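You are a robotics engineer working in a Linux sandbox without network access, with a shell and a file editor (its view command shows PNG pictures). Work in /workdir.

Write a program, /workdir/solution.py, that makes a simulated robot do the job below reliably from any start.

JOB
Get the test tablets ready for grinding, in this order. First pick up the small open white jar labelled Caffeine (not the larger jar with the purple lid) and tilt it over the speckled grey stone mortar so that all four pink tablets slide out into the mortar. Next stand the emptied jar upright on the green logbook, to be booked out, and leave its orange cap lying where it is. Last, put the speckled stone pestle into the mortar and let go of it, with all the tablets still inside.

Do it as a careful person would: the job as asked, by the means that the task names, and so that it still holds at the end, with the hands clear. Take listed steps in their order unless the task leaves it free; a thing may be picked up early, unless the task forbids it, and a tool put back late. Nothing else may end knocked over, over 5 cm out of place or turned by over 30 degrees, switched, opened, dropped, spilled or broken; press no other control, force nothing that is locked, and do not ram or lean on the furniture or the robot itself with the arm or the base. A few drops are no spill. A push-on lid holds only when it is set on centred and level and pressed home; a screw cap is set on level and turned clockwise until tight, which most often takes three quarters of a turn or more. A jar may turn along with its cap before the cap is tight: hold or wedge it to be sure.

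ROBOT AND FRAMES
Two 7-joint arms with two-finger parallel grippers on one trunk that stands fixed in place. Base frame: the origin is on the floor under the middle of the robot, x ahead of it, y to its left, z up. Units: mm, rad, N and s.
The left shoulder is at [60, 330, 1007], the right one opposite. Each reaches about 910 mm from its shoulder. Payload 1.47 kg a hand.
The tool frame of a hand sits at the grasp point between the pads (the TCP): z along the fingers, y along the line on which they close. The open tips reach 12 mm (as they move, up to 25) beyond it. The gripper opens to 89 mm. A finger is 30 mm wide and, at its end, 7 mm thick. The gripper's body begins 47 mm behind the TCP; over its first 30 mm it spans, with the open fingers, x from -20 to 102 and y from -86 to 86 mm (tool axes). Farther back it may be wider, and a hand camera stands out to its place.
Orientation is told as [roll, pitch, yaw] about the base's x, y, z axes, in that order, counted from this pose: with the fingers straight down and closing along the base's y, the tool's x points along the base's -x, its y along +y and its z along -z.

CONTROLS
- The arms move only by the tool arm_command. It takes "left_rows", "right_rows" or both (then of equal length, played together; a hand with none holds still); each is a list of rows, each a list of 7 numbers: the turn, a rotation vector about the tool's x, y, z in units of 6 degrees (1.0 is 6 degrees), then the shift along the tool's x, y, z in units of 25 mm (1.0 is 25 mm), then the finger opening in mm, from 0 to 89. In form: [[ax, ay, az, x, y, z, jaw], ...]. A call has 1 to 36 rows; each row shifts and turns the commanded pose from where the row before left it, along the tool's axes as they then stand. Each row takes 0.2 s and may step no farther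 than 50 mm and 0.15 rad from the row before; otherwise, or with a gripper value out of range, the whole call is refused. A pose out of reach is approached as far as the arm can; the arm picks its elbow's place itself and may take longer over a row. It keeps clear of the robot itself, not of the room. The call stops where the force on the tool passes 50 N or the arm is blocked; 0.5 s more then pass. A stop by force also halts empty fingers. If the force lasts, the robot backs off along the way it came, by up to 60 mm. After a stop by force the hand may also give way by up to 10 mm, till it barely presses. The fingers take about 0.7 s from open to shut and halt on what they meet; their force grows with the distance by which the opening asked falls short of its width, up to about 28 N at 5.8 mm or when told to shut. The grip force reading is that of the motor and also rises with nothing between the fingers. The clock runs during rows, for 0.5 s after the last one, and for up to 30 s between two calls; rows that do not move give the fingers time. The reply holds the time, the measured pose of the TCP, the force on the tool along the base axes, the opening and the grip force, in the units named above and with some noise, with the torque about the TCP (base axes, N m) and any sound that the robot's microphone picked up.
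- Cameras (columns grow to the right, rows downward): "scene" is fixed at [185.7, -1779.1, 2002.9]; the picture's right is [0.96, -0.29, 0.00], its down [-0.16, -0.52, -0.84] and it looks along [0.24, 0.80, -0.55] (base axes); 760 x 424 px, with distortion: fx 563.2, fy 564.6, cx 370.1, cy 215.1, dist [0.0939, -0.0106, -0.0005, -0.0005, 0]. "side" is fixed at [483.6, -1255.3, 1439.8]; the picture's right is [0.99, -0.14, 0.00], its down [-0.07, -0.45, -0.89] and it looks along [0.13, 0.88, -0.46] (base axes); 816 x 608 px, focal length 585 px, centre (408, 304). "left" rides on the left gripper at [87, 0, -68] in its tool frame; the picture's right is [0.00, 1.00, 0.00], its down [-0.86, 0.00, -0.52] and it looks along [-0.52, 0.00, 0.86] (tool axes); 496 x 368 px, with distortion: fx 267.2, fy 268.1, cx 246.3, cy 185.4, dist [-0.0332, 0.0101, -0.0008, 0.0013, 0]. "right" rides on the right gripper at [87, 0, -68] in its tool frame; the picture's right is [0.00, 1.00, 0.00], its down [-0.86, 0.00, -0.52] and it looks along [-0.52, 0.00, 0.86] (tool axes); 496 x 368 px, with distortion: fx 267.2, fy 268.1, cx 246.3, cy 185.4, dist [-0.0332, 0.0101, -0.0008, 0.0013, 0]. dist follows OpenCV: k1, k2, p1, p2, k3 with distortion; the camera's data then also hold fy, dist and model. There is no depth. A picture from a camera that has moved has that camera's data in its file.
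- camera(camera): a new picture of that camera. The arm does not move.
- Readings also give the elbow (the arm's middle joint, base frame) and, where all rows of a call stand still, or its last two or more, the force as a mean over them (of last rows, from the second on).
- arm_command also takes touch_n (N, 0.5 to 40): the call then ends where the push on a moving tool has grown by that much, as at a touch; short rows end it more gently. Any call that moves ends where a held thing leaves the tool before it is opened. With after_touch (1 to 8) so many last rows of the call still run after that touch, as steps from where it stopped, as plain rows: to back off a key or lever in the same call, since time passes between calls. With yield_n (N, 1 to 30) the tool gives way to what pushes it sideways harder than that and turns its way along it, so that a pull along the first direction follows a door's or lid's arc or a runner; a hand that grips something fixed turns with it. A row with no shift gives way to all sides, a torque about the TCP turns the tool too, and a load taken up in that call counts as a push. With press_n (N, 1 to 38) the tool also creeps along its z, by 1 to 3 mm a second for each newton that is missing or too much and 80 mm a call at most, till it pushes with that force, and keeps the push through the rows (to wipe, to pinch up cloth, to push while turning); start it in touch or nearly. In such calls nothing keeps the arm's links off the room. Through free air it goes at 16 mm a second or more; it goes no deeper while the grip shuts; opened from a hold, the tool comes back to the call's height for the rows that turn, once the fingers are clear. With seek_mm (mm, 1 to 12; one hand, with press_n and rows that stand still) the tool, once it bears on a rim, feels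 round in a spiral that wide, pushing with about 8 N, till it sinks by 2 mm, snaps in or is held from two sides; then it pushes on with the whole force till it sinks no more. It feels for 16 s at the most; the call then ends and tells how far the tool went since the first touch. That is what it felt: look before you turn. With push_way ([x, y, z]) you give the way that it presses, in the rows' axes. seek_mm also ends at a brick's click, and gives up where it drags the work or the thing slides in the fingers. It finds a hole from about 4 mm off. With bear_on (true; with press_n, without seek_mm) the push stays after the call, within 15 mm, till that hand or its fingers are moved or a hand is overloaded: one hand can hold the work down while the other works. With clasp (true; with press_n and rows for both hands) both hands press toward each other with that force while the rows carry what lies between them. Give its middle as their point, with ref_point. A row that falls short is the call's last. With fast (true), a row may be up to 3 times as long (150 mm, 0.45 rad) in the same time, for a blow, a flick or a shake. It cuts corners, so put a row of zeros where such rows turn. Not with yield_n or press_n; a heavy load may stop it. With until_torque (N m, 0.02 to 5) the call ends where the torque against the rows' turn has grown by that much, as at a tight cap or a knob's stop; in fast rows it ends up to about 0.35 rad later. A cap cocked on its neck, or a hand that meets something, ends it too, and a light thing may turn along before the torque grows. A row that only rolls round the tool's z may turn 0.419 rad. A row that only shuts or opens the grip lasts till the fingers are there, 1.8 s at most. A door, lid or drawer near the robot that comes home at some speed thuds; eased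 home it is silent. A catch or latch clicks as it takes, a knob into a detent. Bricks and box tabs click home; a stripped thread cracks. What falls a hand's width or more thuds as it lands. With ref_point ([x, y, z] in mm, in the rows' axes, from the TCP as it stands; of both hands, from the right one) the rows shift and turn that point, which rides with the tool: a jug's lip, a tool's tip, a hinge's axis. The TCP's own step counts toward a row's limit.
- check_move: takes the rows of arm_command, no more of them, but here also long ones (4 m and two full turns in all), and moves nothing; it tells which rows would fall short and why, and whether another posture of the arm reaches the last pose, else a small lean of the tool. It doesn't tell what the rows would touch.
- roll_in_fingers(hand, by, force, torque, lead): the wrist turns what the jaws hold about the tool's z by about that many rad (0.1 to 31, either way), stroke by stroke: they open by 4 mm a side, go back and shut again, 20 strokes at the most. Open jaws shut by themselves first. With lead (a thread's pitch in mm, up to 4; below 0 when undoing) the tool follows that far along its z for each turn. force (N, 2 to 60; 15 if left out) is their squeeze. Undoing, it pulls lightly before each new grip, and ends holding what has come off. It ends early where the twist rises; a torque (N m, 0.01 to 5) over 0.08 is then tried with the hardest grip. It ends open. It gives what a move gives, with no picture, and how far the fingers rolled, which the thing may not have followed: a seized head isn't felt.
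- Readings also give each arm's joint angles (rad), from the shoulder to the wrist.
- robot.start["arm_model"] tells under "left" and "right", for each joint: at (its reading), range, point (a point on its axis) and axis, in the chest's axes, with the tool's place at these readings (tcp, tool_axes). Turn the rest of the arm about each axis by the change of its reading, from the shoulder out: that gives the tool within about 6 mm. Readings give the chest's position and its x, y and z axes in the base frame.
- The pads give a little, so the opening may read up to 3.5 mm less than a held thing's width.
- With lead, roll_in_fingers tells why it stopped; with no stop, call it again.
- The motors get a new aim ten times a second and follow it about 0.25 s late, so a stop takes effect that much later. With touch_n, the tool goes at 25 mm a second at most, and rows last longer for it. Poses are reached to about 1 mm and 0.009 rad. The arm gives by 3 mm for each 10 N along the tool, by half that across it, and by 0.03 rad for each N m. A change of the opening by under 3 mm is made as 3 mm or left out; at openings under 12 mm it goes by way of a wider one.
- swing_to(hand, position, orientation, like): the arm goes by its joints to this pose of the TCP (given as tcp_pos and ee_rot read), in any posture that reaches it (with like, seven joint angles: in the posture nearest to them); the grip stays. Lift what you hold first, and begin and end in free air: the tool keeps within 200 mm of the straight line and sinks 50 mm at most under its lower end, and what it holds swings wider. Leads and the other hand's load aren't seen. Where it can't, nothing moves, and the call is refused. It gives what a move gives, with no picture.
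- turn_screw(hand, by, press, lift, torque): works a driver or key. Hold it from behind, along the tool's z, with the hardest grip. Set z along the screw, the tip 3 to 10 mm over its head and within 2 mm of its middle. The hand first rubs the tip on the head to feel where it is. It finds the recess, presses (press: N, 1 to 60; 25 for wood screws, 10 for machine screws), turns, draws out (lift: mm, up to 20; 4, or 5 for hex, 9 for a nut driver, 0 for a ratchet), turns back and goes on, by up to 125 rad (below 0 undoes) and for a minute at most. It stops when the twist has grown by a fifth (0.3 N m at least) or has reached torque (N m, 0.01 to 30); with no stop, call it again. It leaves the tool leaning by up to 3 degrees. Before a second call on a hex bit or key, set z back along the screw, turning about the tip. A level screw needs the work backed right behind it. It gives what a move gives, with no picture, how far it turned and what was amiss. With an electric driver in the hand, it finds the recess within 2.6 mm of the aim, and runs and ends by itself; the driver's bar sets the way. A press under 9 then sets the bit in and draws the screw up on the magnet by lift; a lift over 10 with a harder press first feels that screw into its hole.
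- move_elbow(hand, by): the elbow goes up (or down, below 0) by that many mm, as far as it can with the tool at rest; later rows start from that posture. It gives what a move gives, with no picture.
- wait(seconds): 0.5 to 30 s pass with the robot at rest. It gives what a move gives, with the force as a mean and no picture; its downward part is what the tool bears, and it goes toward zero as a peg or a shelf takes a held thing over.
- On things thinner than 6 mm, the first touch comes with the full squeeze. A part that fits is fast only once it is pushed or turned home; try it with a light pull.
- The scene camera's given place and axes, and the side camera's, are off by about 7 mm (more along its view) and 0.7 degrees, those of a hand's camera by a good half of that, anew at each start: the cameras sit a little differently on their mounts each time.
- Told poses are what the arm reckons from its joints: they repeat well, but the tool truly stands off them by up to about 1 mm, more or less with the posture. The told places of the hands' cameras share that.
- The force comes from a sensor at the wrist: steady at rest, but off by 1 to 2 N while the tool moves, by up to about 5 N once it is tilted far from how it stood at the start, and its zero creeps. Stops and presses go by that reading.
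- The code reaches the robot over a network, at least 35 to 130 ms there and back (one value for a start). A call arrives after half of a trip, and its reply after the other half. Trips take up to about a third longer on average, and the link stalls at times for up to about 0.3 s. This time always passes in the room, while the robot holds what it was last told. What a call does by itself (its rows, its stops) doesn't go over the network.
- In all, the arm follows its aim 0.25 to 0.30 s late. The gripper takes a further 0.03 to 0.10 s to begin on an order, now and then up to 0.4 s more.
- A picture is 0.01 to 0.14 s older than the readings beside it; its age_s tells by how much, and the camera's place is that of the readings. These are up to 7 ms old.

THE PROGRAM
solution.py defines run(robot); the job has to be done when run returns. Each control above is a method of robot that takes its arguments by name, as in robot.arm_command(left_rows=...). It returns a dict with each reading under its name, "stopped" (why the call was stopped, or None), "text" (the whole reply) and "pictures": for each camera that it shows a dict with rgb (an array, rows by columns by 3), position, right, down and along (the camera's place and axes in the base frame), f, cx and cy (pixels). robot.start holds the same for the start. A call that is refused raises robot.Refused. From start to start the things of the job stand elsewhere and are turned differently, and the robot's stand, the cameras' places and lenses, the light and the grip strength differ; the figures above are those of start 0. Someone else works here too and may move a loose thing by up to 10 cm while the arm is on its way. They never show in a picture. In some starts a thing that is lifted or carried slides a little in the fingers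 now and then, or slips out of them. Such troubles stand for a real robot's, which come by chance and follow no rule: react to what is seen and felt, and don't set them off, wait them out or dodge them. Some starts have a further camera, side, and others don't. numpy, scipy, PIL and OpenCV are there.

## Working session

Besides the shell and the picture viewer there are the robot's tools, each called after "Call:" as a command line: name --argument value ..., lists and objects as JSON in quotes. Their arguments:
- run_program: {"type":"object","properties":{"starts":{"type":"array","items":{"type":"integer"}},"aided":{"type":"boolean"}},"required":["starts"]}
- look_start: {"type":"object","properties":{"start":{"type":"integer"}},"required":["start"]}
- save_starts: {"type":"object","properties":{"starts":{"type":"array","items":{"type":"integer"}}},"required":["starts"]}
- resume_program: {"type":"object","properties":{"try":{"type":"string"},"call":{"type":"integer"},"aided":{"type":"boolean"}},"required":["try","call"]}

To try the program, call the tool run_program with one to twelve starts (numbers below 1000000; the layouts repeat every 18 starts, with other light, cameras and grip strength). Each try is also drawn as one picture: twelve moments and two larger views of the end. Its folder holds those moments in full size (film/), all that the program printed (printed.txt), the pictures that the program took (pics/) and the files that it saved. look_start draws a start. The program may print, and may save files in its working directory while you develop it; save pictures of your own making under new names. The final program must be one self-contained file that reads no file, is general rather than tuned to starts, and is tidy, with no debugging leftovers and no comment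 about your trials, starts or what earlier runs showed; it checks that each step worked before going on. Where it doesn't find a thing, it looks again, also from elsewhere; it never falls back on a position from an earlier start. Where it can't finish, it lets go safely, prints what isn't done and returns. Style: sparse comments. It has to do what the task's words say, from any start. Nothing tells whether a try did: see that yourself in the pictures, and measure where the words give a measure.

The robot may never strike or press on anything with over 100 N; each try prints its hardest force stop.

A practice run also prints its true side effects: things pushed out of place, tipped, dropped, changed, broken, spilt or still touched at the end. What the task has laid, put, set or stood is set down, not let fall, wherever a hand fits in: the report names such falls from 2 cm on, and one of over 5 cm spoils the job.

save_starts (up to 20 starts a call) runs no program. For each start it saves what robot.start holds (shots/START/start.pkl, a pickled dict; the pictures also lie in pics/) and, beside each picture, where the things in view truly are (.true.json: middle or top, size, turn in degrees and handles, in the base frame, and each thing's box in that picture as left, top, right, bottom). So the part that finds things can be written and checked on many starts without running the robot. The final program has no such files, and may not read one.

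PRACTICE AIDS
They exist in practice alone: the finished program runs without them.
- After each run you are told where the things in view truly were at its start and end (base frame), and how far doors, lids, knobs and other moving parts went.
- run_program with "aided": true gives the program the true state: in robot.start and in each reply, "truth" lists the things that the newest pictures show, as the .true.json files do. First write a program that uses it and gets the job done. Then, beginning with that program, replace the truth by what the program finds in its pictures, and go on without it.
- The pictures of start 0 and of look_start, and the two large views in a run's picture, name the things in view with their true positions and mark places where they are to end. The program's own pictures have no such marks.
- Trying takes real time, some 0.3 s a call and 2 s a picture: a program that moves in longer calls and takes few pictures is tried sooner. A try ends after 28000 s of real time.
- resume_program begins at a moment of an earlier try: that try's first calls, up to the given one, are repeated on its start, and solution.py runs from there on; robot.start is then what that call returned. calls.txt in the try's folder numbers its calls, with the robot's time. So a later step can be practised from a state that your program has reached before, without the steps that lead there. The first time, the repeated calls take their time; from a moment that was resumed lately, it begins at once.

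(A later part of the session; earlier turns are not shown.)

```bash
cd /workdir && cat src/b_vision.py
```

```text
CELL = 2.0
GRID = np.stack(np.meshgrid(np.arange(380, 1100, CELL), np.arange(-900, 750, CELL), indexing="ij"), -1)
# Colours, as ranges of hue and of chroma.
GREEN, PURPLE, ORANGE, PINK = (100, 140, 0.25, 0.8), (-105, -70, 0.35, 0.9), (25, 47, 0.8, 2.0), (-17, 23, 0.14, 0.45)


def blur(image, sigma):
    return cv2.GaussianBlur(image.astype(np.float32), (0, 0), sigma)


def sample(image, pixels):
    """Values at the pixels, NaN outside the image."""
    pixels = np.array(pixels, np.float32, ndmin=3)
    return cv2.remap(image.astype(np.float32), pixels, None, cv2.INTER_LINEAR, borderValue=np.nan)


def fill(shape, pieces):
    """Mask of the convex hulls of several sets of pixels."""
    mask = np.zeros(shape, np.uint8)
    for piece in pieces:
        corners = np.round(16 * np.clip(piece, -5000, 5000)).astype(np.int32)
        cv2.fillConvexPoly(mask, cv2.convexHull(corners), 1, shift=4)
    return mask > 0


def footprint(offsets):
    half = int(np.abs(offsets[:, :2]).max() / CELL) + 12
    return fill((2 * half + 1,) * 2, [offsets[:, 1::-1] / CELL + half])


def average(layer, mask):
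    kernel = (mask / mask.sum()).astype(np.float32)
    return cv2.filter2D(np.nan_to_num(layer.astype(np.float32)), -1, kernel, borderType=cv2.BORDER_CONSTANT)


def coverage(plan, mask):
    return average(plan, mask) / np.maximum(average(np.isfinite(plan), mask), 0.55)


def merged(plans):
    seen = np.isfinite(plans).sum(0)
    return np.where(seen, np.nansum(plans, 0) / np.maximum(seen, 1), np.nan)


class View:
    """A hand camera's picture, free of distortion and colour cast."""

    def __init__(self, picture, offset=0.0):
        self.eye = np.array(picture["position"], float) + offset
        self.axes = np.array([picture["right"], picture["down"], picture["along"]], float)
        self.focal = np.array([picture["f"], picture.get("fy", picture["f"])])
        self.centre = np.array([picture["cx"], picture["cy"]])
        self.shape = picture["rgb"].shape[:2]
        lens = np.vstack([np.column_stack([np.diag(self.focal), self.centre]), UP])
        source = cv2.initUndistortRectifyMap(lens, np.array(picture.get("dist", [0.0] * 5)), None, lens,
                                             self.shape[::-1], cv2.CV_32FC1)
        rgb = np.log(cv2.remap(picture["rgb"].astype(np.float32), *source, cv2.INTER_LINEAR,
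                               borderMode=cv2.BORDER_REPLICATE) + 8)
        light = rgb.mean(2)
        self.light = light - np.percentile(light, 35)
        tint, cast = blur(rgb - light[..., None], 1), np.zeros(3)
        for share in (70, 50):
            apart = np.linalg.norm(tint - cast, axis=2)
            cast = np.median(tint[apart <= np.percentile(apart, share)], axis=0)
        red, green, blue = np.moveaxis(tint - cast, 2, 0)
        self.hue = np.degrees(np.arctan2(0.866 * (green - blue), red - (green + blue) / 2))
        self.chroma = np.linalg.norm(tint - cast, axis=2)
        self.hidden = np.zeros(self.shape, bool)

    def project(self, points):
        local = (points - self.eye) @ self.axes.T
        return local[..., :2] / np.maximum(local[..., 2:], 5) * self.focal + self.centre

    def rays(self, pixels):
        return np.insert((pixels - self.centre) / self.focal, 2, 1, axis=-1) @ self.axes

    def without(self, *bodies):
        """The same view, with these sets of points hiding what is behind them."""
        view = copy(self)
        mask = fill(self.shape, [self.project(body) for body in bodies])
        view.hidden = self.hidden | ndimage.binary_dilation(mask, iterations=5)
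        return view

    def in_sight(self, points):
        return sample(self.hidden, self.project(points))[0] == 0

    def misplacement(self, tool):
        """How far the camera sits off its given place, in the tool's axes, judged by the open fingers."""
        corners = placed(tool, FINGER * [[[1, 1, 1]], [MIRROR]])
        points = np.linspace(corners[:, :-1], corners[:, 1:], 12)[1:-1]
        outward = unit(np.diff(self.project(corners), axis=1)[..., ::-1] * [[[1, -1]], [[-1, 1]]])
        offset = np.zeros(3)
        for reach in (12, 4, 1.5):
            trials, width = offset + box(*[np.linspace(-reach, reach, 11)] * 3), max(reach / 3, 1.5)
            pixels = self.project(points - (trials @ tool[:3, :3].T)[:, None, None, None])
            inside, outside = (sample(blur(self.light, 0.4 * width), (pixels + k * outward).reshape(len(trials), -1, 2))
                               for k in (-width, width))
            scores = np.nan_to_num(np.tanh((outside - inside) / 0.5)).mean(1)
            offset = trials[np.argmax(scores)]
        return offset * (scores.max() > 0.4)

    def pattern(self, solid):
        """The speckle on a solid, as a unit vector over all pixels."""
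        inside = ndimage.binary_erosion(fill(self.shape, [self.project(solid.surface())]), iterations=12)
        return unit(((blur(self.light, 2) - blur(self.light, 8)) * inside).ravel())

    def colour(self, first, last, least, most):
        return (self.hue > first) & (self.hue < last) & (self.chroma > least) & (self.chroma < most)

    def plan(self, image, height, sure=False):
        """The image as it would lie on a level plane; NaN where that is out of sight, except at the sure pixels."""
        return sample(np.where(sure | ~self.hidden, image, np.nan), self.project(np.insert(GRID, 2, height, axis=-1)))

    def material(self, profile, height):
        """Plan of how much each place looks like the jar's white plastic, or like speckled stone."""
        grey = self.plan(np.clip((0.2 - self.chroma) / 0.08, 0, 1), height)
        light = np.nan_to_num(self.plan(self.light, height))
        if profile is JAR:
            return grey * np.clip(light - 0.3, 0, 1)
        levels = np.clip(70 * (light + 1), 0, 255).astype(np.uint8)
        speckle = blur(cv2.absdiff(levels, cv2.medianBlur(levels, 9)), 1.5) / 70
        return grey * np.clip((speckle - 0.05) / 0.06, 0, 1)

    def edges(self, solid):
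        """Points on the solid's visible edges, with the way in the picture from its material to the plain side."""
        rings = [self.project(solid.ring(along, radius, 40)) for along, radius in solid.profile]
        covered = fill(self.shape, [np.vstack(pair) for pair in zip(rings, rings[1:])])
        if covered.sum() < 100:
            return np.zeros((0, 3)), np.zeros((0, 2))
        borders = cv2.findContours(covered.astype(np.uint8), cv2.RETR_EXTERNAL, cv2.CHAIN_APPROX_NONE)[0]
        border = ndimage.gaussian_filter1d(max(borders, key=len)[:, 0].astype(float), 2, axis=0, mode="wrap")
        border += 0.5 * unit(border - border.mean(0))
        rays = self.rays(border[np.linspace(0, len(border), 100, endpoint=False).astype(int)])
        skin = solid.surface(24, 6)
        nearest = skin[np.argmax(unit(rays) @ unit(skin - self.eye).T, axis=1)]
        loops = [self.eye + rays * ((nearest - self.eye) @ self.axes[2])[:, None]]
        if solid.profile is JAR and unit(self.eye - solid.at(JAR_HEIGHT)) @ solid.axis > 0.25:
            loops += [solid.ring(JAR_HEIGHT, JAR_BORE, 50), solid.ring(*JAR_FLOOR, 50)]
        points, normals = [], []
        for index, loop in enumerate(loops):
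            pixels = self.project(loop)
            normal = unit((np.roll(pixels, 1, 0) - np.roll(pixels, -1, 0))[:, ::-1] * [1, -1])
            normal *= np.sign(np.sum(normal * (pixels - pixels.mean(0)))) * (-1 if index else 1)
            seen = sample(self.hidden, [pixels + 3 * normal, pixels - 3 * normal]).sum(0) == 0
            if index == 2:
                sight = self.eye - loop
                passing = loop + sight * ((JAR_HEIGHT - JAR_FLOOR[0]) / (sight @ solid.axis))[:, None]
                seen &= np.linalg.norm(passing - solid.at(JAR_HEIGHT), axis=1) < JAR_BORE - 2
            points.append(loop[seen])
            normals.append(normal[seen])
        return np.vstack(points), np.vstack(normals)

    def fit(self, solid, shifts, spins=(), about=None):
        """Moves the solid onto its edges, by about these shifts and spins at most; also tells how well they match."""
        moves = np.array([(*shift, 0, 0, 0) for shift in shifts] + [(0, 0, 0, *spin) for spin in spins])
        count = {3: 9, 4: 7}.get(len(moves), 5)
        trials = box(*[np.linspace(-1, 1, count)] * len(moves)) @ moves
        spacing = 2 * np.linalg.norm(moves, axis=1).max() / (count - 1)
        while True:
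            points, normals = self.edges(solid)
            if len(points) < 25:
                return solid, 0.0
            pivot, axes = solid.middle if about is None else solid.at(about), turn(trials[:, 3:])
            frames = pose(pivot + trials[:, :3] - axes @ pivot, axes)
            blurred = 0.55 * spacing * self.focal[0] / np.linalg.norm(points.mean(0) - self.eye)
            width = max(blurred, 1.5)
            light, pixels = blur(self.light, 0.4 * width), self.project(placed(frames, points))
            inside, outside, beyond = (sample(light, pixels + k * width * normals) for k in (-1, 1, 2.5))
            step = inside - outside if solid.profile is JAR else np.abs(inside - outside)
            scores = np.nan_to_num(np.tanh(step / 0.3) - 0.6 * np.tanh(np.abs(outside - beyond) / 0.3)).mean(1)
            solid = solid.moved(frames[np.argmax(scores)])
            if blurred < 0.8:
                return solid, scores.max()
            trials, spacing = trials * np.repeat([0.5, 0.7], 3), spacing * 0.5

    def tablets(self, ring):
        """How many tablets show through a ring of points."""
        pink = self.colour(*PINK) & fill(self.shape, [self.project(ring)]) & ~self.hidden
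        radius = TABLET_RADIUS * self.focal[0] / (np.linalg.norm(ring.mean(0) - self.eye) + 55)
        left, count = (blur(pink, 1) > 0.5).astype(np.uint8), 0
        while True:
            depth = cv2.distanceTransform(left, cv2.DIST_L2, 5)
            if depth.max() < 0.3 * radius:
                return count
            cv2.circle(left, cv2.minMaxLoc(depth)[3], round(1.15 * radius), 0, -1)
            count += 1


def likeness(plan, solid):
    """For each place of the solid's middle, how much fuller its footprint is than the ground round it."""
    inside = footprint(solid.surface(24) - solid.middle)
    around = coverage(plan, ndimage.binary_dilation(inside, iterations=9) & ~ndimage.binary_dilation(inside, iterations=3))
    if solid.profile is JAR and solid.upright:
        lip = footprint(solid.ring(0, JAR_BORE + 3) - solid.origin)
        mouth = ndimage.binary_erosion(lip, iterations=3)
        return coverage(plan, lip & ~mouth) - (around + coverage(plan, mouth)) / 2
    return coverage(plan, inside) - around


def candidates(views, profile, azimuths, near):
    """The likeliest poses of a resting thing."""
    poses = [resting(profile, azimuth=azimuth) for azimuth in azimuths]
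    height = poses[0].at(poses[0].ends[1])[2] if poses[0].upright else poses[0].middle[2]
    plans = [view.material(profile, height) for view in views]
    plans = plans if poses[0].upright else [merged(plans)]
    scores = np.stack([np.max([likeness(plan, solid) for plan in plans], 0) for solid in poses], -1)
    best = scores.max(-1) * (near is None or np.linalg.norm(GRID - near[:2], axis=-1) < 280)
    peaks = map(tuple, np.argwhere((best == ndimage.maximum_filter(best, 25)) & (best > 0.15)))
    for cell in sorted(peaks, key=lambda cell: -best[cell])[:6]:
        azimuth = azimuths[np.argmax(scores[cell])]
        for way in [None] if azimuth is None else [azimuth, azimuth + np.pi]:
            yield resting(profile, GRID[cell], way)


def find_patch(views, colour, height, outlines, near):
    """Place, outline and share seen of the coloured patch that agrees best with the views."""
    masks = [view.colour(*colour) for view in views]
    plan = 2 * merged([view.plan(mask, height, mask) for view, mask in zip(views, masks)]) - 1
    scores = np.stack([average(plan, footprint(outline)) for outline in outlines], -1)
    pull = 0 if near is None else 1e-4 * np.linalg.norm(GRID - near[:2], axis=-1, keepdims=True)
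    *cell, index = np.unravel_index(np.argmax(scores - pull), scores.shape)
    return GRID[tuple(cell)], outlines[index], scores[(*cell, index)]


class Scene:
    """Where the things on the bench are, as last seen."""

    LYING = rad(np.arange(0, 180, 15))
    # Profile, ways of resting and least match of the edges.
    KINDS = {"mortar": (MORTAR, [[None]], 0.4), "jar": (JAR, [[None], LYING], 0.4), "pestle": (PESTLE, [LYING], 0.52)}

    def __init__(self, views, jar_left_at):
        self.things, self.book = {}, None
        bright = merged([view.plan(view.light > 0.4, BENCH) for view in views])
        profile = np.nansum(bright, 1) / np.maximum(np.isfinite(bright).sum(1), 100)
        self.edge = GRID[np.argmax(profile[:150] - profile[6:156]) + 3, 0, 0]
        self.find_book(views, 0.3)
        self.find_lids(views)
        for name in self.KINDS:
            self.search(name, views, jar_left_at)
        if "mortar" in self and "pestle" not in self:
            self.find_pestle_in_mortar(views, rad(np.arange(0, 360, 30)), 0.57)
        self.clutter = self.map_clutter(views)

    def __contains__(self, name):
        return self.book is not None if name == "logbook" else name in self.things

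    def find_book(self, views, least):
        corners = box((-0.5, 0.5), (-0.5, 0.5), (0,)) * [*BOOK_SIZE, 0]
        outlines = [corners @ turn(azimuth * UP) for azimuth in rad(np.arange(0, 180, 6))]
        place, outline, share = find_patch(views, GREEN, BOOK_TOP, outlines, None if self.book is None else self.book.mean(0))
        if share > least:
            self.book = outline + [*place, BOOK_TOP]
        return share > least

    def find_lids(self, views):
        for name, profile, colour in (("big jar", BIG_JAR, PURPLE), ("cap", CAP, ORANGE)):
            disc = Solid(profile, np.zeros(3)).ring(0, profile[0, 1])
            place, _, share = find_patch(views, colour, BENCH + profile[-1, 0] - 8, [disc], None)
            if share > 0.6:
                self.things[name] = resting(profile, place)

    def map_clutter(self, views):
        """Plan of the distance from whatever else stands out on the bench."""
        known = [thing.surface() for thing in self.things.values()] + ([] if self.book is None else [self.book])
        plan = merged([view.without(*known).plan((view.light > 0.5) | (view.chroma > 0.25), BENCH + 5) for view in views])
        taken = ndimage.binary_opening((plan > 0.7) & (GRID[..., 0] > self.edge + 20), iterations=3)
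        return CELL * ndimage.distance_transform_edt(~taken)

    def from_clutter(self, points):
        cells = np.moveaxis((points[..., :2] - GRID[0, 0]) / CELL, -1, 0)
        return ndimage.map_coordinates(self.clutter, cells, order=0, mode="nearest")

    def inside_book(self, point):
        if self.book is None:
            return -np.inf
        return cv2.pointPolygonTest(cv2.convexHull(self.book[:, :2].astype(np.float32)), point[:2].tolist(), True)

    def floor(self, point, around=0.0):
        return BOOK_TOP if self.inside_book(point) > -around else BENCH

    def settle(self, solid, view):
        """Fits a resting thing. The camera's place is least sure along its view, so the fit may slide that way."""
        def grounded(thing):
            rest = resting(thing.profile, thing.middle, None if thing.upright else 0, self.floor(thing.middle))
            return thing.moved(pose(ray * (rest.origin - thing.origin)[2] / ray[2]))

        ray = unit(solid.middle - view.eye)
        found, match = view.fit(grounded(solid), [*12 * np.eye(3)[:2], 5 * ray], [] if solid.upright else [rad(9) * UP])
        return grounded(found), match

    def unobscured(self, name, view):
        return view.without(self.things["mortar"].surface()) if name == "pestle" and "mortar" in self.things else view

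    def search(self, name, views, jar_left_at):
        """Looks for a thing all over the bench; a jar that has fallen over only round where it was left."""
        profile, ways, best = self.KINDS[name]
        views = [self.unobscured(name, view) for view in views]
        for azimuths in ways:
            found = False
            near = jar_left_at if profile is JAR and azimuths is self.LYING else None
            for guess in candidates(views, profile, azimuths, near):
                seeing = [view for view in views if view.in_sight(guess.surface()).mean() > 0.5]
                seeing.sort(key=lambda view: np.linalg.norm(guess.middle - view.eye))
                if not seeing or guess.middle[0] < self.edge - 20:
                    continue
                fits, matches = zip(*(self.settle(guess, view) for view in seeing[:2]))
                match = (max(matches) + np.mean(matches)) / 2
                if match > best:
                    found, best, self.things[name] = True, match, fits[int(matches[-1] > matches[0] + 0.15)]
            if found:
                return True
        return False

    def track(self, name, view, least=None):
        """Brings a thing's place up to date, if it is still about where it was."""
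        found, match = self.settle(self.things[name], self.unobscured(name, view))
        if match > (least or self.KINDS[name][2]):
            self.things[name] = found
            return True
        return False

    def find_pestle_in_mortar(self, views, azimuths, least):
        """Looks for the pestle leaning in the mortar, with its handle over the rim toward one of the azimuths."""
        mortar = self.things["mortar"]
        for view, azimuth in product(views, azimuths):
            guess = Solid(PESTLE, mortar.at(PESTLE_SEAT), heading(azimuth, PESTLE_LEAN))
            aside = heading(azimuth + np.pi / 2)
            matches = [part.fit(guess, [12 * guess.axis, 6 * aside], [rad(18) * UP, rad(9) * aside], 0)[1]
                       for part in (view, view.without(mortar.ring(MORTAR_HEIGHT, MORTAR_BORE)))]
            if np.mean(matches) > least:
                self.things["pestle"] = guess
                return True
        return False

    def posts(self, *but):
        posts = [post for name, thing in self.things.items() if name not in but for post in thing.posts()]
        return np.array(posts + [(0, 0, 1, 0)], float)
```

```bash
cd /workdir && cat src/c_arm.py
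```

```text
def way_in(grasp):
    """The poses that lead to a grasp: high up, above it, near it and at it."""
    near = shifted(grasp, 23 * UP - 50 * grasp[:3, 2])
    above = shifted(near, 100 * UP - 20 * grasp[:3, 2])
    return [shifted(above, max(CRUISE - above[2, 3], 0) * UP - 20 * grasp[:3, 2]), above, near, grasp]


class Arm:
    """One arm: its kinematics, its moves and what it holds."""

    def __init__(self, robot, hand):
        self.robot, self.hand = robot, hand
        model = robot.start["arm_model"][hand]
        chest = pose(robot.start["chest position"], np.array(robot.start["chest axes"]).T)
        self.zero = np.array(model["at"])
        self.low, self.high = np.array(model["range"]).T
        self.points = placed(chest, np.array(model["point"]))
        self.axes = unit(np.array(model["axis"]) @ chest[:3, :3].T)
        self.tool = chest @ pose(model["tcp"], turn(rotvec(np.array(model["tool_axes"]).T)))
        self.jaw, self.load, self.load_gap, self.pattern = 89.0, None, 0.0, None
        self.set_down, self.last_low, self.lens_offset = False, np.zeros(3), np.zeros(3)
        self.read(robot.start)

    def read(self, reply):
        axes = Rotation.from_euler("xyz", reply[f"{self.hand}_ee_rot"]).as_matrix() @ FINGERS_DOWN
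        self.pose = pose(reply[f"{self.hand}_tcp_pos"], axes)
        self.position, self.facing, self.pitch = self.pose[:3, 3], azimuth_of(axes[:, 2]), -np.arcsin(np.clip(axes[2, 2], -1, 1))
        self.joints = np.array(reply[f"{self.hand}_joint angles"])
        self.gap = reply[f"{self.hand}_finger_gap"]
        if self.position[2] < CRUISE - 60:
            self.last_low = self.position
        if self.load and self.gap < self.load_gap - 14:
            self.load = None
            raise Setback("the load slipped out of the fingers")
        return reply.get("stopped")

    def bearing(self, point):
        return azimuth_of(point - self.points[0])

    def held(self):
        return self.load.moved(self.pose)

    def along(self):
        return -self.load.origin @ self.load.axis

    def grip_pitch(self):
        """How far the fingers would point below level with the load's axis upright."""
        return np.arcsin(-self.load.axis[2])

    def least_lean(self):
        """How far the load has to lean away from the hand for the hand to stay above its foot."""
        leans = rad(np.arange(0, 91, 2))
        ups = np.array([tool_axes(0, self.grip_pitch() + lean)[2] for lean in leans]).T
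        return leans[np.argmax((hand_points(self.gap) @ ups).min(0) > (self.load.surface() @ ups).min(0) + 6)]

    def lowest(self):
        return self.held().surface()[:, 2].min()

    def body(self, poses, sag=0.0):
        """Points on the hand and its load at these poses, with the load hanging lower by sag."""
        load = placed(poses, self.load.surface()) - np.multiply.outer(sag, UP)[..., None, :]
        return np.concatenate([placed(poses, hand_points(self.gap)), load], axis=-2)

    def forward(self, joints):
        """Tool poses, joint points and joint axes for a batch of postures."""
        frame = pose(np.zeros((len(joints), 3)))
        points, axes = [], []
        for point, axis, angle in zip(self.points, self.axes, (joints - self.zero).T):
            points.append(frame[:, :3, :3] @ point + frame[:, :3, 3])
            axes.append(frame[:, :3, :3] @ axis)
            turned = turn(np.outer(angle, axis))
            frame = frame @ pose(point - turned @ point, turned)
        return frame @ self.tool, np.stack(points, 1), np.stack(axes, 1)

    def solve(self, goals, joints, rounds):
        for _ in range(rounds):
            tool, points, axes = self.forward(joints)
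            miss = np.hstack([(goals - tool)[:, :3, 3] / 300, rotvec(goals[:, :3, :3] @ tool[:, :3, :3].swapaxes(1, 2))])
            effect = np.concatenate([np.cross(axes, tool[:, None, :3, 3] - points) / 300, axes], 2)
            step = (effect @ np.linalg.solve(effect.swapaxes(1, 2) @ effect + 3e-4 * np.eye(6), miss[..., None]))[..., 0]
            step /= np.maximum(1, np.abs(step).max(1, keepdims=True) / 0.3)
            joints = np.clip(joints + step, self.low, self.high)
        return joints, np.linalg.norm(miss, axis=1)

    def postures(self, goals, swivel=0.0):
        """An elbow-up posture for each goal, with the elbow leaning to one side by swivel."""
        seeds = np.tile([0, 0.4, 0, 1.7, 0, 0.6, 0.0], (len(goals), 1))
        seeds[:, 0] = [self.bearing(goal[:3, 3] - 200 * goal[:3, 2]) for goal in goals]
        seeds[:, 0] = seeds[:, 0] * np.sign(self.axes[0, 2]) + swivel
        seeds[:, 2] = -swivel
        for _ in range(2):
            twist = rotvec(self.forward(seeds)[0][:, :3, :3].swapaxes(1, 2) @ goals[:, :3, :3])[:, 2]
            seeds[:, 6] += twist * np.sign(self.axes[6] @ self.tool[:3, 2])
        seeds[:, 6] = np.clip(seeds[:, 6], -2.9, 2.9)
        return self.solve(goals, seeds, 30)[0]

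    def rate(self, paths, joints, posts, body):
        """Cost of following each path from its posture: joint travel, joint limits and lack of room."""
        travel, miss = np.zeros((2, len(paths)))
        slack, room = np.full((2, len(paths)), np.inf)
        for goals in paths.swapaxes(0, 1):
            before = joints
            joints, error = self.solve(goals, joints, 5)
            travel, miss = travel + np.abs(joints - before).max(1), np.maximum(miss, error)
            slack = np.min([slack, (joints - self.low).min(1), (self.high - joints).min(1), joints[:, 3] - 0.45], axis=0)
            _, points, axes = self.forward(joints)
            wrist, forearm = points[:, 4], unit(points[:, 4] - points[:, 3])
            links = np.stack([points[:, 3], wrist, wrist - 150 * forearm, wrist + 65 * axes[:, 5], wrist - 65 * axes[:, 5],
                              goals[:, :3, 3] - 190 * goals[:, :3, 2], goals[:, :3, 3] - 260 * goals[:, :3, 2]], 1)
            hand = placed(goals, body)
            room = np.min([room, clearance(hand, posts).min(1), 5 * (hand[..., 2].min(1) - BENCH),
                           clearance(links, posts).min(1) - 48, links[..., 2].min(1) - BENCH - 48], axis=0)
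        cost = travel + 20 * np.maximum(0.2 - slack, 0) + 0.03 * np.maximum(22 - room, 0) ** 2
        return np.where((miss < 0.01) & (room > 3), cost, np.inf)

    def choose(self, paths, costs, posts, body):
        """The cheapest of the paths that the arm can follow from where it is."""
        costs = costs + self.rate(np.array(paths), np.tile(self.joints, (len(paths), 1)), posts, body)
        for index in np.argsort(costs)[:10]:
            if np.isfinite(costs[index]) and self.reaches(paths[index]):
                return list(paths[index])
        raise Setback(f"the {self.hand} arm has no clear way")

    def rows(self, path, stride, swivel):
        rows, now = [], self.pose
        for goal in path:
            step = np.linalg.inv(now) @ goal
            count = max(np.linalg.norm(step[:3, 3]) / stride, np.linalg.norm(rotvec(step[:3, :3])) / swivel, 1)
            for stop in between(now, goal, int(np.ceil(count))):
                step, now = np.linalg.inv(now) @ stop, stop
                rows.append([*(rotvec(step[:3, :3]) / rad(6)).tolist(), *(step[:3, 3] / 25).tolist(), self.jaw])
        return rows

    def reaches(self, path):
        rows = self.rows(path[::-1][::len(path) // 37 + 1][::-1], 4000, 4)
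        try:
            return "fall short" not in self.robot.check_move(**{f"{self.hand}_rows": rows})["text"]
        except self.robot.Refused:
            return False

    def follow(self, path, stride=35.0, swivel=0.145, leeway=8.0, **feel):
        """Moves along the poses; tells whether a touch, if asked to feel for one, ended the move."""
        rows = self.rows(path, stride, swivel)
        for first in range(0, len(rows), 36):
            stopped = self.read(self.robot.arm_command(**{f"{self.hand}_rows": rows[first:first + 36]}, **feel))
            if stopped and feel and "as much as was asked" in stopped:
                return True
            if stopped:
                raise Setback(f"the {self.hand} arm was {stopped.split(';')[0]}")
        if np.linalg.norm(self.position - path[-1][:3, 3]) > leeway:
            raise Setback(f"the {self.hand} arm fell short")
        return False

    def swing(self, goal, like=None):
        like = self.postures(goal[None])[0] if like is None else like
        if np.abs(like - self.joints).max() < 0.1 and np.allclose(goal[:3, 3], self.position, atol=5):
            return True
        angles = Rotation.from_matrix(goal[:3, :3] @ FINGERS_DOWN).as_euler("xyz")
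        try:
            return not self.read(self.robot.swing_to(hand=self.hand, position=goal[:3, 3].tolist(),
                                                     orientation=angles.tolist(), like=like.tolist()))
        except self.robot.Refused:
            return False

    def rise(self):
        """Takes the empty hand back and up, clear of everything on the bench."""
        if self.position[2] < CRUISE - 30:
            self.follow(way_in(self.pose)[-2::-1], leeway=np.inf)
        for _ in range(5):
            if self.position[2] < CRUISE - 30:
                self.follow([shifted(self.pose, 60 * UP - 40 * heading(self.bearing(self.position)))], leeway=np.inf)

    def set_jaw(self, opening):
        self.jaw, self.load = float(opening), None
        self.read(self.robot.arm_command(**{f"{self.hand}_rows": [[0, 0, 0, 0, 0, 0, self.jaw]]}))

    def release(self):
        """Opens the fingers round a load that rests; a jar that leans on its edge is first turned toward upright."""
        held, closing = self.held(), self.pose[:3, 1]
        if held.profile is JAR and 0.5 < held.axis[2] < np.cos(rad(10)):
            edge = min(held.surface(24), key=lambda point: point[2])
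            pitch = min(self.grip_pitch() + self.least_lean(), rad(70))
            axes = turn(np.linspace(0, self.pitch - pitch, 7)[:, None] * closing)
            self.follow(list(pose(edge + 2 * UP - axes @ edge, axes) @ self.pose), leeway=np.inf)
        held = self.held()
        self.set_jaw(self.load_gap + 17)
        return held

    def grip(self, thing, width):
        self.set_jaw(0)
        self.set_down = False
        if abs(self.gap + 1.5 - width) > 6:
            raise Setback(f"the fingers closed to {self.gap} mm on a thing of {width:.0f} mm")
        local = thing.moved(np.linalg.inv(self.pose))
        self.load, self.load_gap = Solid(thing.profile, local.origin * [1, 0, 1], local.axis * [1, 0, 1]), self.gap
```

```bash
cd /workdir && cat src/d_job.py
```

```text
def viewpoint(x, y):
    axes = tool_axes(0, rad(47))
    return pose([x, y, BENCH + 440] - axes @ LENS, axes)


def grasp_on(thing, along, pitch, spin, floor):
    """Tool pose across a thing, with the camera toward the end of its axis and the hand clear of the floor."""
    if thing.upright:
        across = heading(spin)
    else:
        across = turn(spin * thing.axis) @ unit(thing.axis[2] * thing.axis - UP)
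    x, z = np.sin(pitch) * across + np.cos(pitch) * thing.axis, np.cos(pitch) * across - np.sin(pitch) * thing.axis
    grasp = pose(thing.at(along), np.column_stack([x, np.cross(z, x), z]))
    lowest = placed(grasp, finger_points(2 * thing.radius(along)) * [[[1, 1, 1]], [MIRROR]])[..., 2].min()
    return shifted(grasp, max(floor + 3 - lowest, 0) * z / z[2])


def lip(jar):
    """The point of the mouth over which things slide out."""
    down = jar.axis[2] * jar.axis - UP
    return jar.at(JAR_HEIGHT) + JAR_BORE * (down if jar.axis[2] > 0 else unit(down))


def envelope(heights):
    """A smooth course that is nowhere under the given heights."""
    return ndimage.uniform_filter1d(ndimage.maximum_filter1d(heights, 3), 3, mode="nearest")


class Job:
    # Place of the grip along the thing, and the opening of the fingers round it.
    GRIPS = {"jar": (36.0, 74.0), "pestle": (62.0, 52.0)}

    def __init__(self, robot):
        self.robot, self.scene = robot, None
        self.left, self.right = Arm(robot, "left"), Arm(robot, "right")

    def picture(self, arm):
        return View(self.robot.camera(camera=arm.hand)["pictures"][arm.hand], arm.pose[:3, :3] @ arm.lens_offset)

    def look(self, arm):
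        """A new view past the fingers and their load; also checks how the load is held."""
        view = self.picture(arm)
        bodies = [placed(arm.pose, finger_points(arm.gap) * side) for side in (1, MIRROR)]
        if arm.load:
            self.measure_grip(arm, view)
            if arm.lowest() < self.scene.floor(arm.held().middle) + 3:
                arm.release()
                raise Setback("the load slipped down and has landed")
            bodies.append(arm.held().surface())
        return view.without(*bodies)

    def measure_grip(self, arm, view):
        """Finds how far the load has slid and turned between the fingers."""
        x, y, z = arm.pose[:3, :3].T
        held, along, down, best = arm.held(), arm.along(), unit(y[2] * y - UP), 0.4
        if held.profile is PESTLE and view.pattern(held) @ arm.pattern > 0.7:
            return
        tipped = product((12, 30), (-12, 12), rad([-36, 36])) if held.profile is JAR else []
        for slide, ahead, tilt in [(0, 0, 0), (16, 0, 0), (32, 0, 0), *tipped]:
            if held.profile is JAR:
                middle, axis = held.middle + slide * down + ahead * np.cross(y, down), turn(tilt * y) @ held.axis
                found, match = view.fit(Solid(JAR, middle - JAR_HEIGHT / 2 * axis, axis),
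                                        [16 * x, 3 * y, 16 * z], [rad(16) * y], JAR_HEIGHT)
            else:
                found, match = view.fit(held.moved(pose(-slide * held.axis)),
                                        [16 * held.axis, 3 * y, 2 * z], [rad(16) * y], along + slide)
            if match > best + 0.1 * abs(tilt):
                best, arm.load = match + 0.03, found.moved(np.linalg.inv(arm.pose))
            if best > 0.55:
                break
        arm.pattern = view.pattern(arm.held())

    def park(self, arm):
        arm.rise()
        arm.swing(viewpoint(450, 450 if arm is self.left else -450))

    def missing(self, names):
        return [name for name in names if name not in self.scene and not (name == "jar" and self.right.load)]

    def survey(self, wanted):
        """Looks over the bench, from other places too if a wanted thing does not show."""
        self.free_hands()
        for arm in (self.right, self.left):
            arm.set_jaw(89)
            if not arm.lens_offset.any():
                self.park(arm)
                arm.lens_offset = self.picture(arm).misplacement(arm.pose)
        for x, aside in ((580, 0), (700, 100), (520, -100), (640, 0)):
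            views = []
            for arm, y in ((self.right, -300), (self.left, 400), (self.left, 170), (self.right, -560), (self.right, -40)):
                if y == -560:
                    self.park(self.left)
                arm.swing(viewpoint(x, y + aside))
                views.append(self.look(arm))
            self.scene = Scene(views, self.right.last_low)
            if not self.missing(wanted):
                return

    def line_up(self, arm, name):
        """Brings the open hand above a thing; gives the pitch and spin of the best grasp that it can reach."""
        thing, (along, jaw) = self.scene.things[name], self.GRIPS[name]
        hand, posts, floor = hand_points(jaw), self.scene.posts(name), self.scene.floor(thing.middle, 55)
        usual, pitches = (26, (26, 31, 37, 45, 55, 65)) if name == "jar" else (5, (-10, 0, 8, 16))
        ahead, spins = (arm.bearing(thing.origin), range(-80, 81, 5)) if thing.upright else (0, range(-16, 17, 8))
        if name == "jar" and not thing.upright:
            pitches, spins = (26, 40, 55, 16, 4, -8, -25, -40), range(-30, 31, 10)
        options = []
        for pitch, spin in product(pitches, spins):
            choice = rad(pitch), ahead + rad(spin)
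            way = way_in(grasp_on(thing, along, *choice, floor))
            path = np.array(way[:2] + between(*way[1:3], 3) + between(*way[2:], 4) + between(way[3], shifted(way[3], 100 * UP), 3))
            points = placed(path[4:], hand)
            room, clutter = clearance(points, posts).min(), self.scene.from_clutter(points[points[..., 2] < BENCH + 90]).min()
            cost = abs(pitch - usual) / (5 if name == "jar" else 12) + abs(spin) / (40 if thing.upright else 4)
            cost += 0.15 * max(20 - clutter, 0)
            if room > 3:
                options.append((cost + 0.03 * max(22 - room, 0) ** 2, cost, choice, path))
        options = sorted(options, key=lambda option: option[0])[:60]
        if options:
            _, costs, choices, paths = zip(*options * 3)
            paths, swivels = np.array(paths), np.repeat([0, -0.9, 0.9], len(options))
            postures = arm.postures(paths[:, 0], swivels)
            costs = costs + np.abs(swivels) + arm.rate(paths, postures, posts, hand)
            for index in np.argsort(costs)[:8]:
                if np.isfinite(costs[index]) and arm.swing(paths[index, 0], postures[index]) and arm.reaches(paths[index]):
                    arm.follow(paths[index, 1:2])
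                    return choices[index]
        raise Setback(f"the {arm.hand} hand cannot get at the {name}")

    def drift(self, arm, name, least=None):
        """Looks at a thing again; tells how far it is from where it was, mostly across its axis."""
        before, view = self.scene.things[name], self.look(arm)
        if not self.scene.track(name, view, least):
            if least or self.scene.search(name, [view], before.middle):
                return np.inf
            raise Setback(f"the {name} is not where it had been seen")
        after = self.scene.things[name]
        moves = np.array([after.at(along) - before.at(along) for along in before.ends])
        return np.linalg.norm(moves - 0.7 * np.outer(moves @ before.axis, before.axis), axis=1).max()

    def reach_round(self, arm, name):
        """Puts the open fingers round a thing and gives its pose, unless it was moved in the meantime."""
        choice = self.line_up(arm, name)
        if self.drift(arm, name) > 18:
            return None
        thing = self.scene.things[name]
        near, grasp = way_in(grasp_on(thing, self.GRIPS[name][0], *choice, self.scene.floor(thing.middle, 55)))[2:]
        arm.follow([near])
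        if self.drift(arm, name, 0.35) > 7 or arm.follow([grasp], touch_n=6) or self.drift(arm, name, 0.3) > 9:
            return None
        return thing

    def pick_up(self, arm, name):
        along, jaw = self.GRIPS[name]
        self.park(self.left if arm is self.right else self.right)
        arm.set_jaw(jaw)
        for _ in range(5):
            thing = self.reach_round(arm, name)
            if thing:
                arm.grip(thing, 2 * thing.radius(along))
                del self.scene.things[name]
                arm.pattern = self.picture(arm).pattern(arm.held())
                arm.follow([shifted(arm.pose, 16 * UP)], stride=8)
                self.look(arm)
                return
            arm.rise()
        raise Setback(f"the {name} does not stay in its place")

    def carry(self, arm, spot, rise, back=0.0, skews=(0,), depth=0.0):
        """Carries the load low over the bench and away from its edge, till its axis has the given rise and the spot
        lies by back ahead of its origin, at one of the skews. From there the hand has to be able to sink by depth.
        Gives the views taken on the way."""
        held, posts = arm.held(), self.scene.posts()
        steps = np.linspace(0, 1, 21)[:, None]
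        aim = heading(azimuth_of(np.cross(UP, arm.pose[:3, 1])), rise)
        tilt = unit(np.cross(held.axis, aim)) * np.arccos(min(held.axis @ aim, 1))
        tilted = turn((np.minimum(2 * steps, 1) if held.profile is JAR else steps ** 2) * tilt) @ arm.pose[:3, :3]
        aside = unit(np.cross(spot - held.origin, UP))
        paths, costs = [], []
        for yaw, bow, skew in product(rad(np.arange(-270, 271, 15)), (0, -50, 50, -110, 110), skews):
            axes = turn(steps * yaw * UP) @ tilted
            facing = azimuth_of(axes[-1, :, 2])
            askew = np.arccos(np.cos(facing - arm.bearing(spot))) * (held.profile is JAR)
            if askew > rad(100):
                continue
            track = held.origin + steps * (spot - back * heading(facing + skew) - held.origin) + bow * np.sin(np.pi * steps) * aside
            track[:-1, 2] = 0
            path = pose(track - axes @ arm.load.origin, axes)
            points = arm.body(path, SAG)
            lowest = max(self.scene.floor(point, 70) for point in track[::4]) + 10 - SAG * (held.profile is JAR)
            lift = np.maximum(shortfall(points, posts, 12), lowest - points[..., 2].min(1)) + track[:, 2]
            track[:, 2], path[-1, 2, 3] = envelope(np.maximum(lift, track[:, 2])), path[-1, 2, 3] - track[-1, 2]
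            path[:, 2, 3] += track[:, 2]
            end = shifted(path[-1], (spot[2] - track[-1, 2]) * UP)
            paths.append([*path, end, shifted(end, -depth * UP)])
            brink = np.maximum(self.scene.edge + 90 - track[:, 0], 0)
            costs.append(askew + abs(bow) / 150 + (track[:, 2].mean() - BENCH) / 15 + (brink.mean() + brink.max()) / 40
                         + 0.1 * max(45 - self.scene.from_clutter(track).min(), 0))
        into = ["mortar"] * (held.profile is PESTLE and depth > 50)
        path = arm.choose(paths, np.array(costs), self.scene.posts(*into), hand_points(arm.gap))[:-1]
        return self.convey(arm, path, 45 if held.profile is JAR else np.inf)

    def convey(self, arm, path, leg):
        """Follows a path; near the bench, where a slipping load would drag, the grip is checked after each leg."""
        load, views, stops = arm.load, [], []
        for index, stop in enumerate(path):
            sunk = load.moved(stop).middle[2] - arm.load.moved(stop).middle[2]
            stops.append(shifted(stop, max(sunk, 0) * UP))
            ahead = path[min(index + 1, len(path) - 1)]
            low = load.moved(stop).surface()[:, 2].min() < BOOK_TOP + 50
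            if stop is ahead or low and np.linalg.norm(ahead[:2, 3] - arm.position[:2]) > leg:
                arm.follow(stops, stride=30)
                views, stops = views + [self.look(arm)], []
        return views

    def let_go(self, arm, floor, leeway):
        """Lowers the load till it rests on something at about the floor's height, and takes the hand away."""
        for force in (3, 5, 7):
            if arm.follow([shifted(arm.pose, (floor - 25 - arm.lowest()) * UP)], stride=5, touch_n=force):
                if arm.lowest() > floor + leeway:
                    self.measure_grip(arm, self.picture(arm))
                if arm.lowest() < floor + leeway:
                    held = arm.release()
                    arm.set_down = True
                    arm.rise()
                    return held
            elif arm.lowest() < floor - 20:
                break
        raise Setback("the load did not come to rest where it should")

    def put_aside(self, arm):
        """Sets the load down on a free part of the bench."""
        held, scene = arm.held(), self.scene
        # A jar that cannot be stood up from this grip is laid down nearer, to be taken anew.
        awkward = held.profile is JAR and arm.least_lean() > rad(27)
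        spots = box(scene.edge + np.arange(90, 120 if awkward else 220, 20), held.origin[1] + np.arange(-300, 301, 20), (BENCH,))
        room = np.min([beside(spots, scene.posts()).min(1), scene.from_clutter(spots),
                       [60 - scene.inside_book(spot) for spot in spots]], axis=0)
        spot = spots[np.argmin(np.linalg.norm(spots - held.origin, axis=1) + 5 * np.maximum(130 - room, 0))]
        rise = PESTLE_DROOP if held.profile is PESTLE else 0 if awkward else np.pi / 2 - arm.least_lean()
        try:
            self.carry(arm, spot + (15 + 35 * np.cos(rise)) * UP, rise, depth=15)
        except Setback:
            if not arm.load:
                raise
            over = shifted(arm.pose, max(BENCH + MORTAR_HEIGHT + 30 - arm.body(arm.pose)[:, 2].min(), 0) * UP)
            arm.follow([over, shifted(over, (spot - arm.held().middle) * [1, 1, 0])])
        self.let_go(arm, self.scene.floor(spot), 25)

    def find_again(self, arm, name):
        """Makes sure that a thing is in view and at rest."""
        for _ in range(3):
            if self.drift(arm, name) < 12:
                return
        raise Setback(f"the {name} does not stay in its place")

    def pouring_path(self, arm, azimuth, roll, level, tilt):
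        """Rolls the jar over with its lip above the mortar's middle, then levels the hand till the jar has the tilt."""
        mortar, first = self.scene.things["mortar"], arm.pitch
        pitches = np.arange(level, rad(-25), rad(-1))
        tilts = np.arccos([(tool_axes(azimuth, pitch, roll) @ arm.load.axis)[2] for pitch in pitches])
        last = pitches[np.argmin(np.abs(tilts - tilt))]
        axes = [tool_axes(azimuth, first + t * (level - first), t * roll) for t in np.linspace(0, 1, 25)]
        axes += [tool_axes(azimuth, pitch, roll) for pitch in np.linspace(level, last, 9)[1:]]
        jars = [arm.load.moved(pose(np.zeros(3), turned)) for turned in axes]
        tilts = np.arccos([jar.axis[2] for jar in jars])
        # Late in the pour the camera has to pass outside the rim.
        back = np.interp(tilts, rad([128, 152]), [4, 14])[:, None] * heading(azimuth)
        path = pose(mortar.at(MORTAR_HEIGHT) - back - [lip(jar) for jar in jars], axes)
        points = arm.body(path, np.interp(tilts, rad([80, 112]), [SAG, 0]))
        lift = envelope(np.maximum(shortfall(points, np.array(mortar.posts()), 11), 10))
        cost = lift[tilts > min(rad(100), tilts.max() - 0.01)].mean() / 4 + 40 * abs(tilts[-1] - tilt)
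        return between(arm.pose, shifted(path[0], lift[0] * UP), 4) + list(shifted(path, lift[:, None] * UP))[1:], cost

    def pour(self, arm, tilt):
        for _ in range(3):
            self.carry(arm, self.scene.things["mortar"].at(MORTAR_HEIGHT + 32), np.pi / 2, back=105)
            self.find_again(arm, "mortar")
            mortar, mouth = self.scene.things["mortar"], arm.load.at(JAR_HEIGHT)
            if np.linalg.norm((arm.held().origin + 105 * heading(arm.facing) - mortar.origin)[:2]) > 25:
                continue
            options = product(arm.bearing(mortar.origin) + rad([-30, -15, 0, 15, 30, 45]),
                              rad([-178, -168, -155, 155, 168, 178]), rad([60, 45, 30]))
            paths, costs = zip(*(self.pouring_path(arm, *option, tilt) for option in options))
            path = arm.choose(paths, np.array(costs), self.scene.posts(), arm.body(np.eye(4)))
            if self.drift(arm, "mortar") < 5 and np.linalg.norm(arm.load.at(JAR_HEIGHT) - mouth) < 5:
                break
        else:
            raise Setback("the mortar does not stay in its place")
        sliding = np.argmax([arm.load.moved(stop).axis[2] < -0.1 for stop in path])
        arm.follow(path[:sliding])
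        arm.follow(path[sliding:], swivel=0.06)
        arm.read(self.robot.wait(seconds=0.8))
        arm.follow(path[:2:-1])

    def inspect(self, arm):
        """Looks into the jar and the mortar; tells how many tablets show in each."""
        mortar = self.scene.things["mortar"]
        axes = tool_axes(arm.facing, arm.pitch + rad(32))
        lookout = pose(mortar.at(MORTAR_HEIGHT) - 72 * heading(arm.facing) - axes @ LENS * [1, 1, 0], axes)
        arm.follow([shifted(lookout, (BENCH + MORTAR_HEIGHT + 6 - arm.body(lookout, SAG)[:, 2].min()) * UP)])
        view = self.look(arm)
        in_mortar = view.tablets(mortar.ring(MORTAR_HEIGHT, MORTAR_BORE + 8))
        view.hidden[:] = False
        return view.tablets(arm.held().ring(JAR_HEIGHT, JAR_BORE + 1)), in_mortar

    def pour_tablets(self):
        arm = self.right
        self.pick_up(arm, "jar")
        for tilt in rad([152, 160, 165]):
            if not (15 < arm.along() < 54 and rad(8) < arm.grip_pitch() < rad(43)):
                raise Setback("the jar is held too badly to pour from")
            self.pour(arm, tilt)
            in_jar, in_mortar = self.inspect(arm)
            if not in_jar:
                if in_mortar < TABLETS:
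                    print(f"The jar is empty; {in_mortar} tablets can be told apart in the mortar.")
                return
        raise Setback("tablets stay in the jar")

    def stand_jar(self):
        arm, scene = self.right, self.scene
        if not arm.load:
            if arm.set_down and self.jar_on_book():
                return
            self.pick_up(arm, "jar")
        views = []
        for _ in range(4):
            lean = arm.least_lean()
            if lean > rad(15):
                raise Setback("the jar is held too badly to stand it on the logbook")
            views += self.carry(arm, scene.book.mean(0) + (12 + 25 * lean) * UP, np.pi / 2 - lean, depth=12)
            if not scene.find_book(views[-4:], 0.1):
                raise Setback("the logbook is not where it had been seen")
            if scene.inside_book(arm.held().origin) > 45 and arm.held().axis[2] > np.cos(lean + rad(8)):
                break
        else:
            raise Setback("the jar does not come level above the logbook")
        scene.things["jar"] = resting(JAR, self.let_go(arm, BOOK_TOP, 8).origin, floor=BOOK_TOP)
        view = self.look(arm)
        if not (scene.track("jar", view) and scene.find_book([view], 0.4) and self.jar_on_book()):
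            raise Setback("the jar does not stand on the logbook")

    def jar_on_book(self):
        jar = self.scene.things["jar"]
        return jar.upright and self.scene.inside_book(jar.origin) > 35

    def put_pestle(self):
        arm, scene = self.left, self.scene
        if scene.things["pestle"].axis[2] > 0.5:
            return
        self.pick_up(arm, "pestle")
        rise = min(rad(62), rad(66) + arm.grip_pitch())
        # From straight above, the pestle would hide the mortar.
        self.carry(arm, scene.things["mortar"].at(MORTAR_HEIGHT + 40), rise, back=160, skews=rad([-38, 38]))
        self.find_again(arm, "mortar")
        spot = scene.things["mortar"].at(MORTAR_HEIGHT + 50)
        for _ in range(4):
            self.carry(arm, spot, rise, back=9, depth=95)
            aside = arm.held().origin + 9 * heading(arm.facing) - spot
            if np.linalg.norm(aside[:2]) < 9 and abs(np.arcsin(arm.held().axis[2]) - rise) < rad(9):
                break
        else:
            raise Setback("the pestle does not come above the mortar's middle")
        self.let_go(arm, BENCH + MORTAR_FLOOR, 28)
        if not scene.find_pestle_in_mortar([self.look(arm)], [arm.facing], 0.42):
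            raise Setback("the pestle does not show in the mortar")

    def free_hands(self):
        for arm in (self.left, self.right):
            try:
                if arm.load:
                    self.put_aside(arm)
            except (Setback, self.robot.Refused):
                if arm.load:
                    self.let_go(arm, BENCH, np.inf)
            arm.rise()


def run(robot):
    job = Job(robot)
    steps = [(job.pour_tablets, ("jar", "mortar"), "the tablets are not all in the mortar"),
             (job.stand_jar, ("jar", "logbook"), "the jar does not stand on the logbook"),
             (job.put_pestle, ("pestle", "mortar"), "the pestle is not in the mortar")]
    surveyed, setbacks = False, 0
    while steps and setbacks < 14:
        step, needed, _ = steps[0]
        try:
            if not surveyed or job.missing(needed):
                job.survey([name for _, names, _ in steps for name in names])
                surveyed = True
            if job.missing(needed):
                print(f"The {job.missing(needed)[0]} is nowhere to be seen.")
                break
            step()
            steps.pop(0)
        except (Setback, robot.Refused) as setback:
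            print(f"Setback: {setback}.")
            surveyed, setbacks = False, setbacks + 1
    for finish in (job.free_hands, lambda: job.park(job.right), lambda: job.park(job.left)):
        try:
            finish()
        except (Setback, robot.Refused) as setback:
            print(f"Setback: {setback}.")
    print("Not done: " + "; ".join(undone for *_, undone in steps) + "." if steps else "Done.")
```

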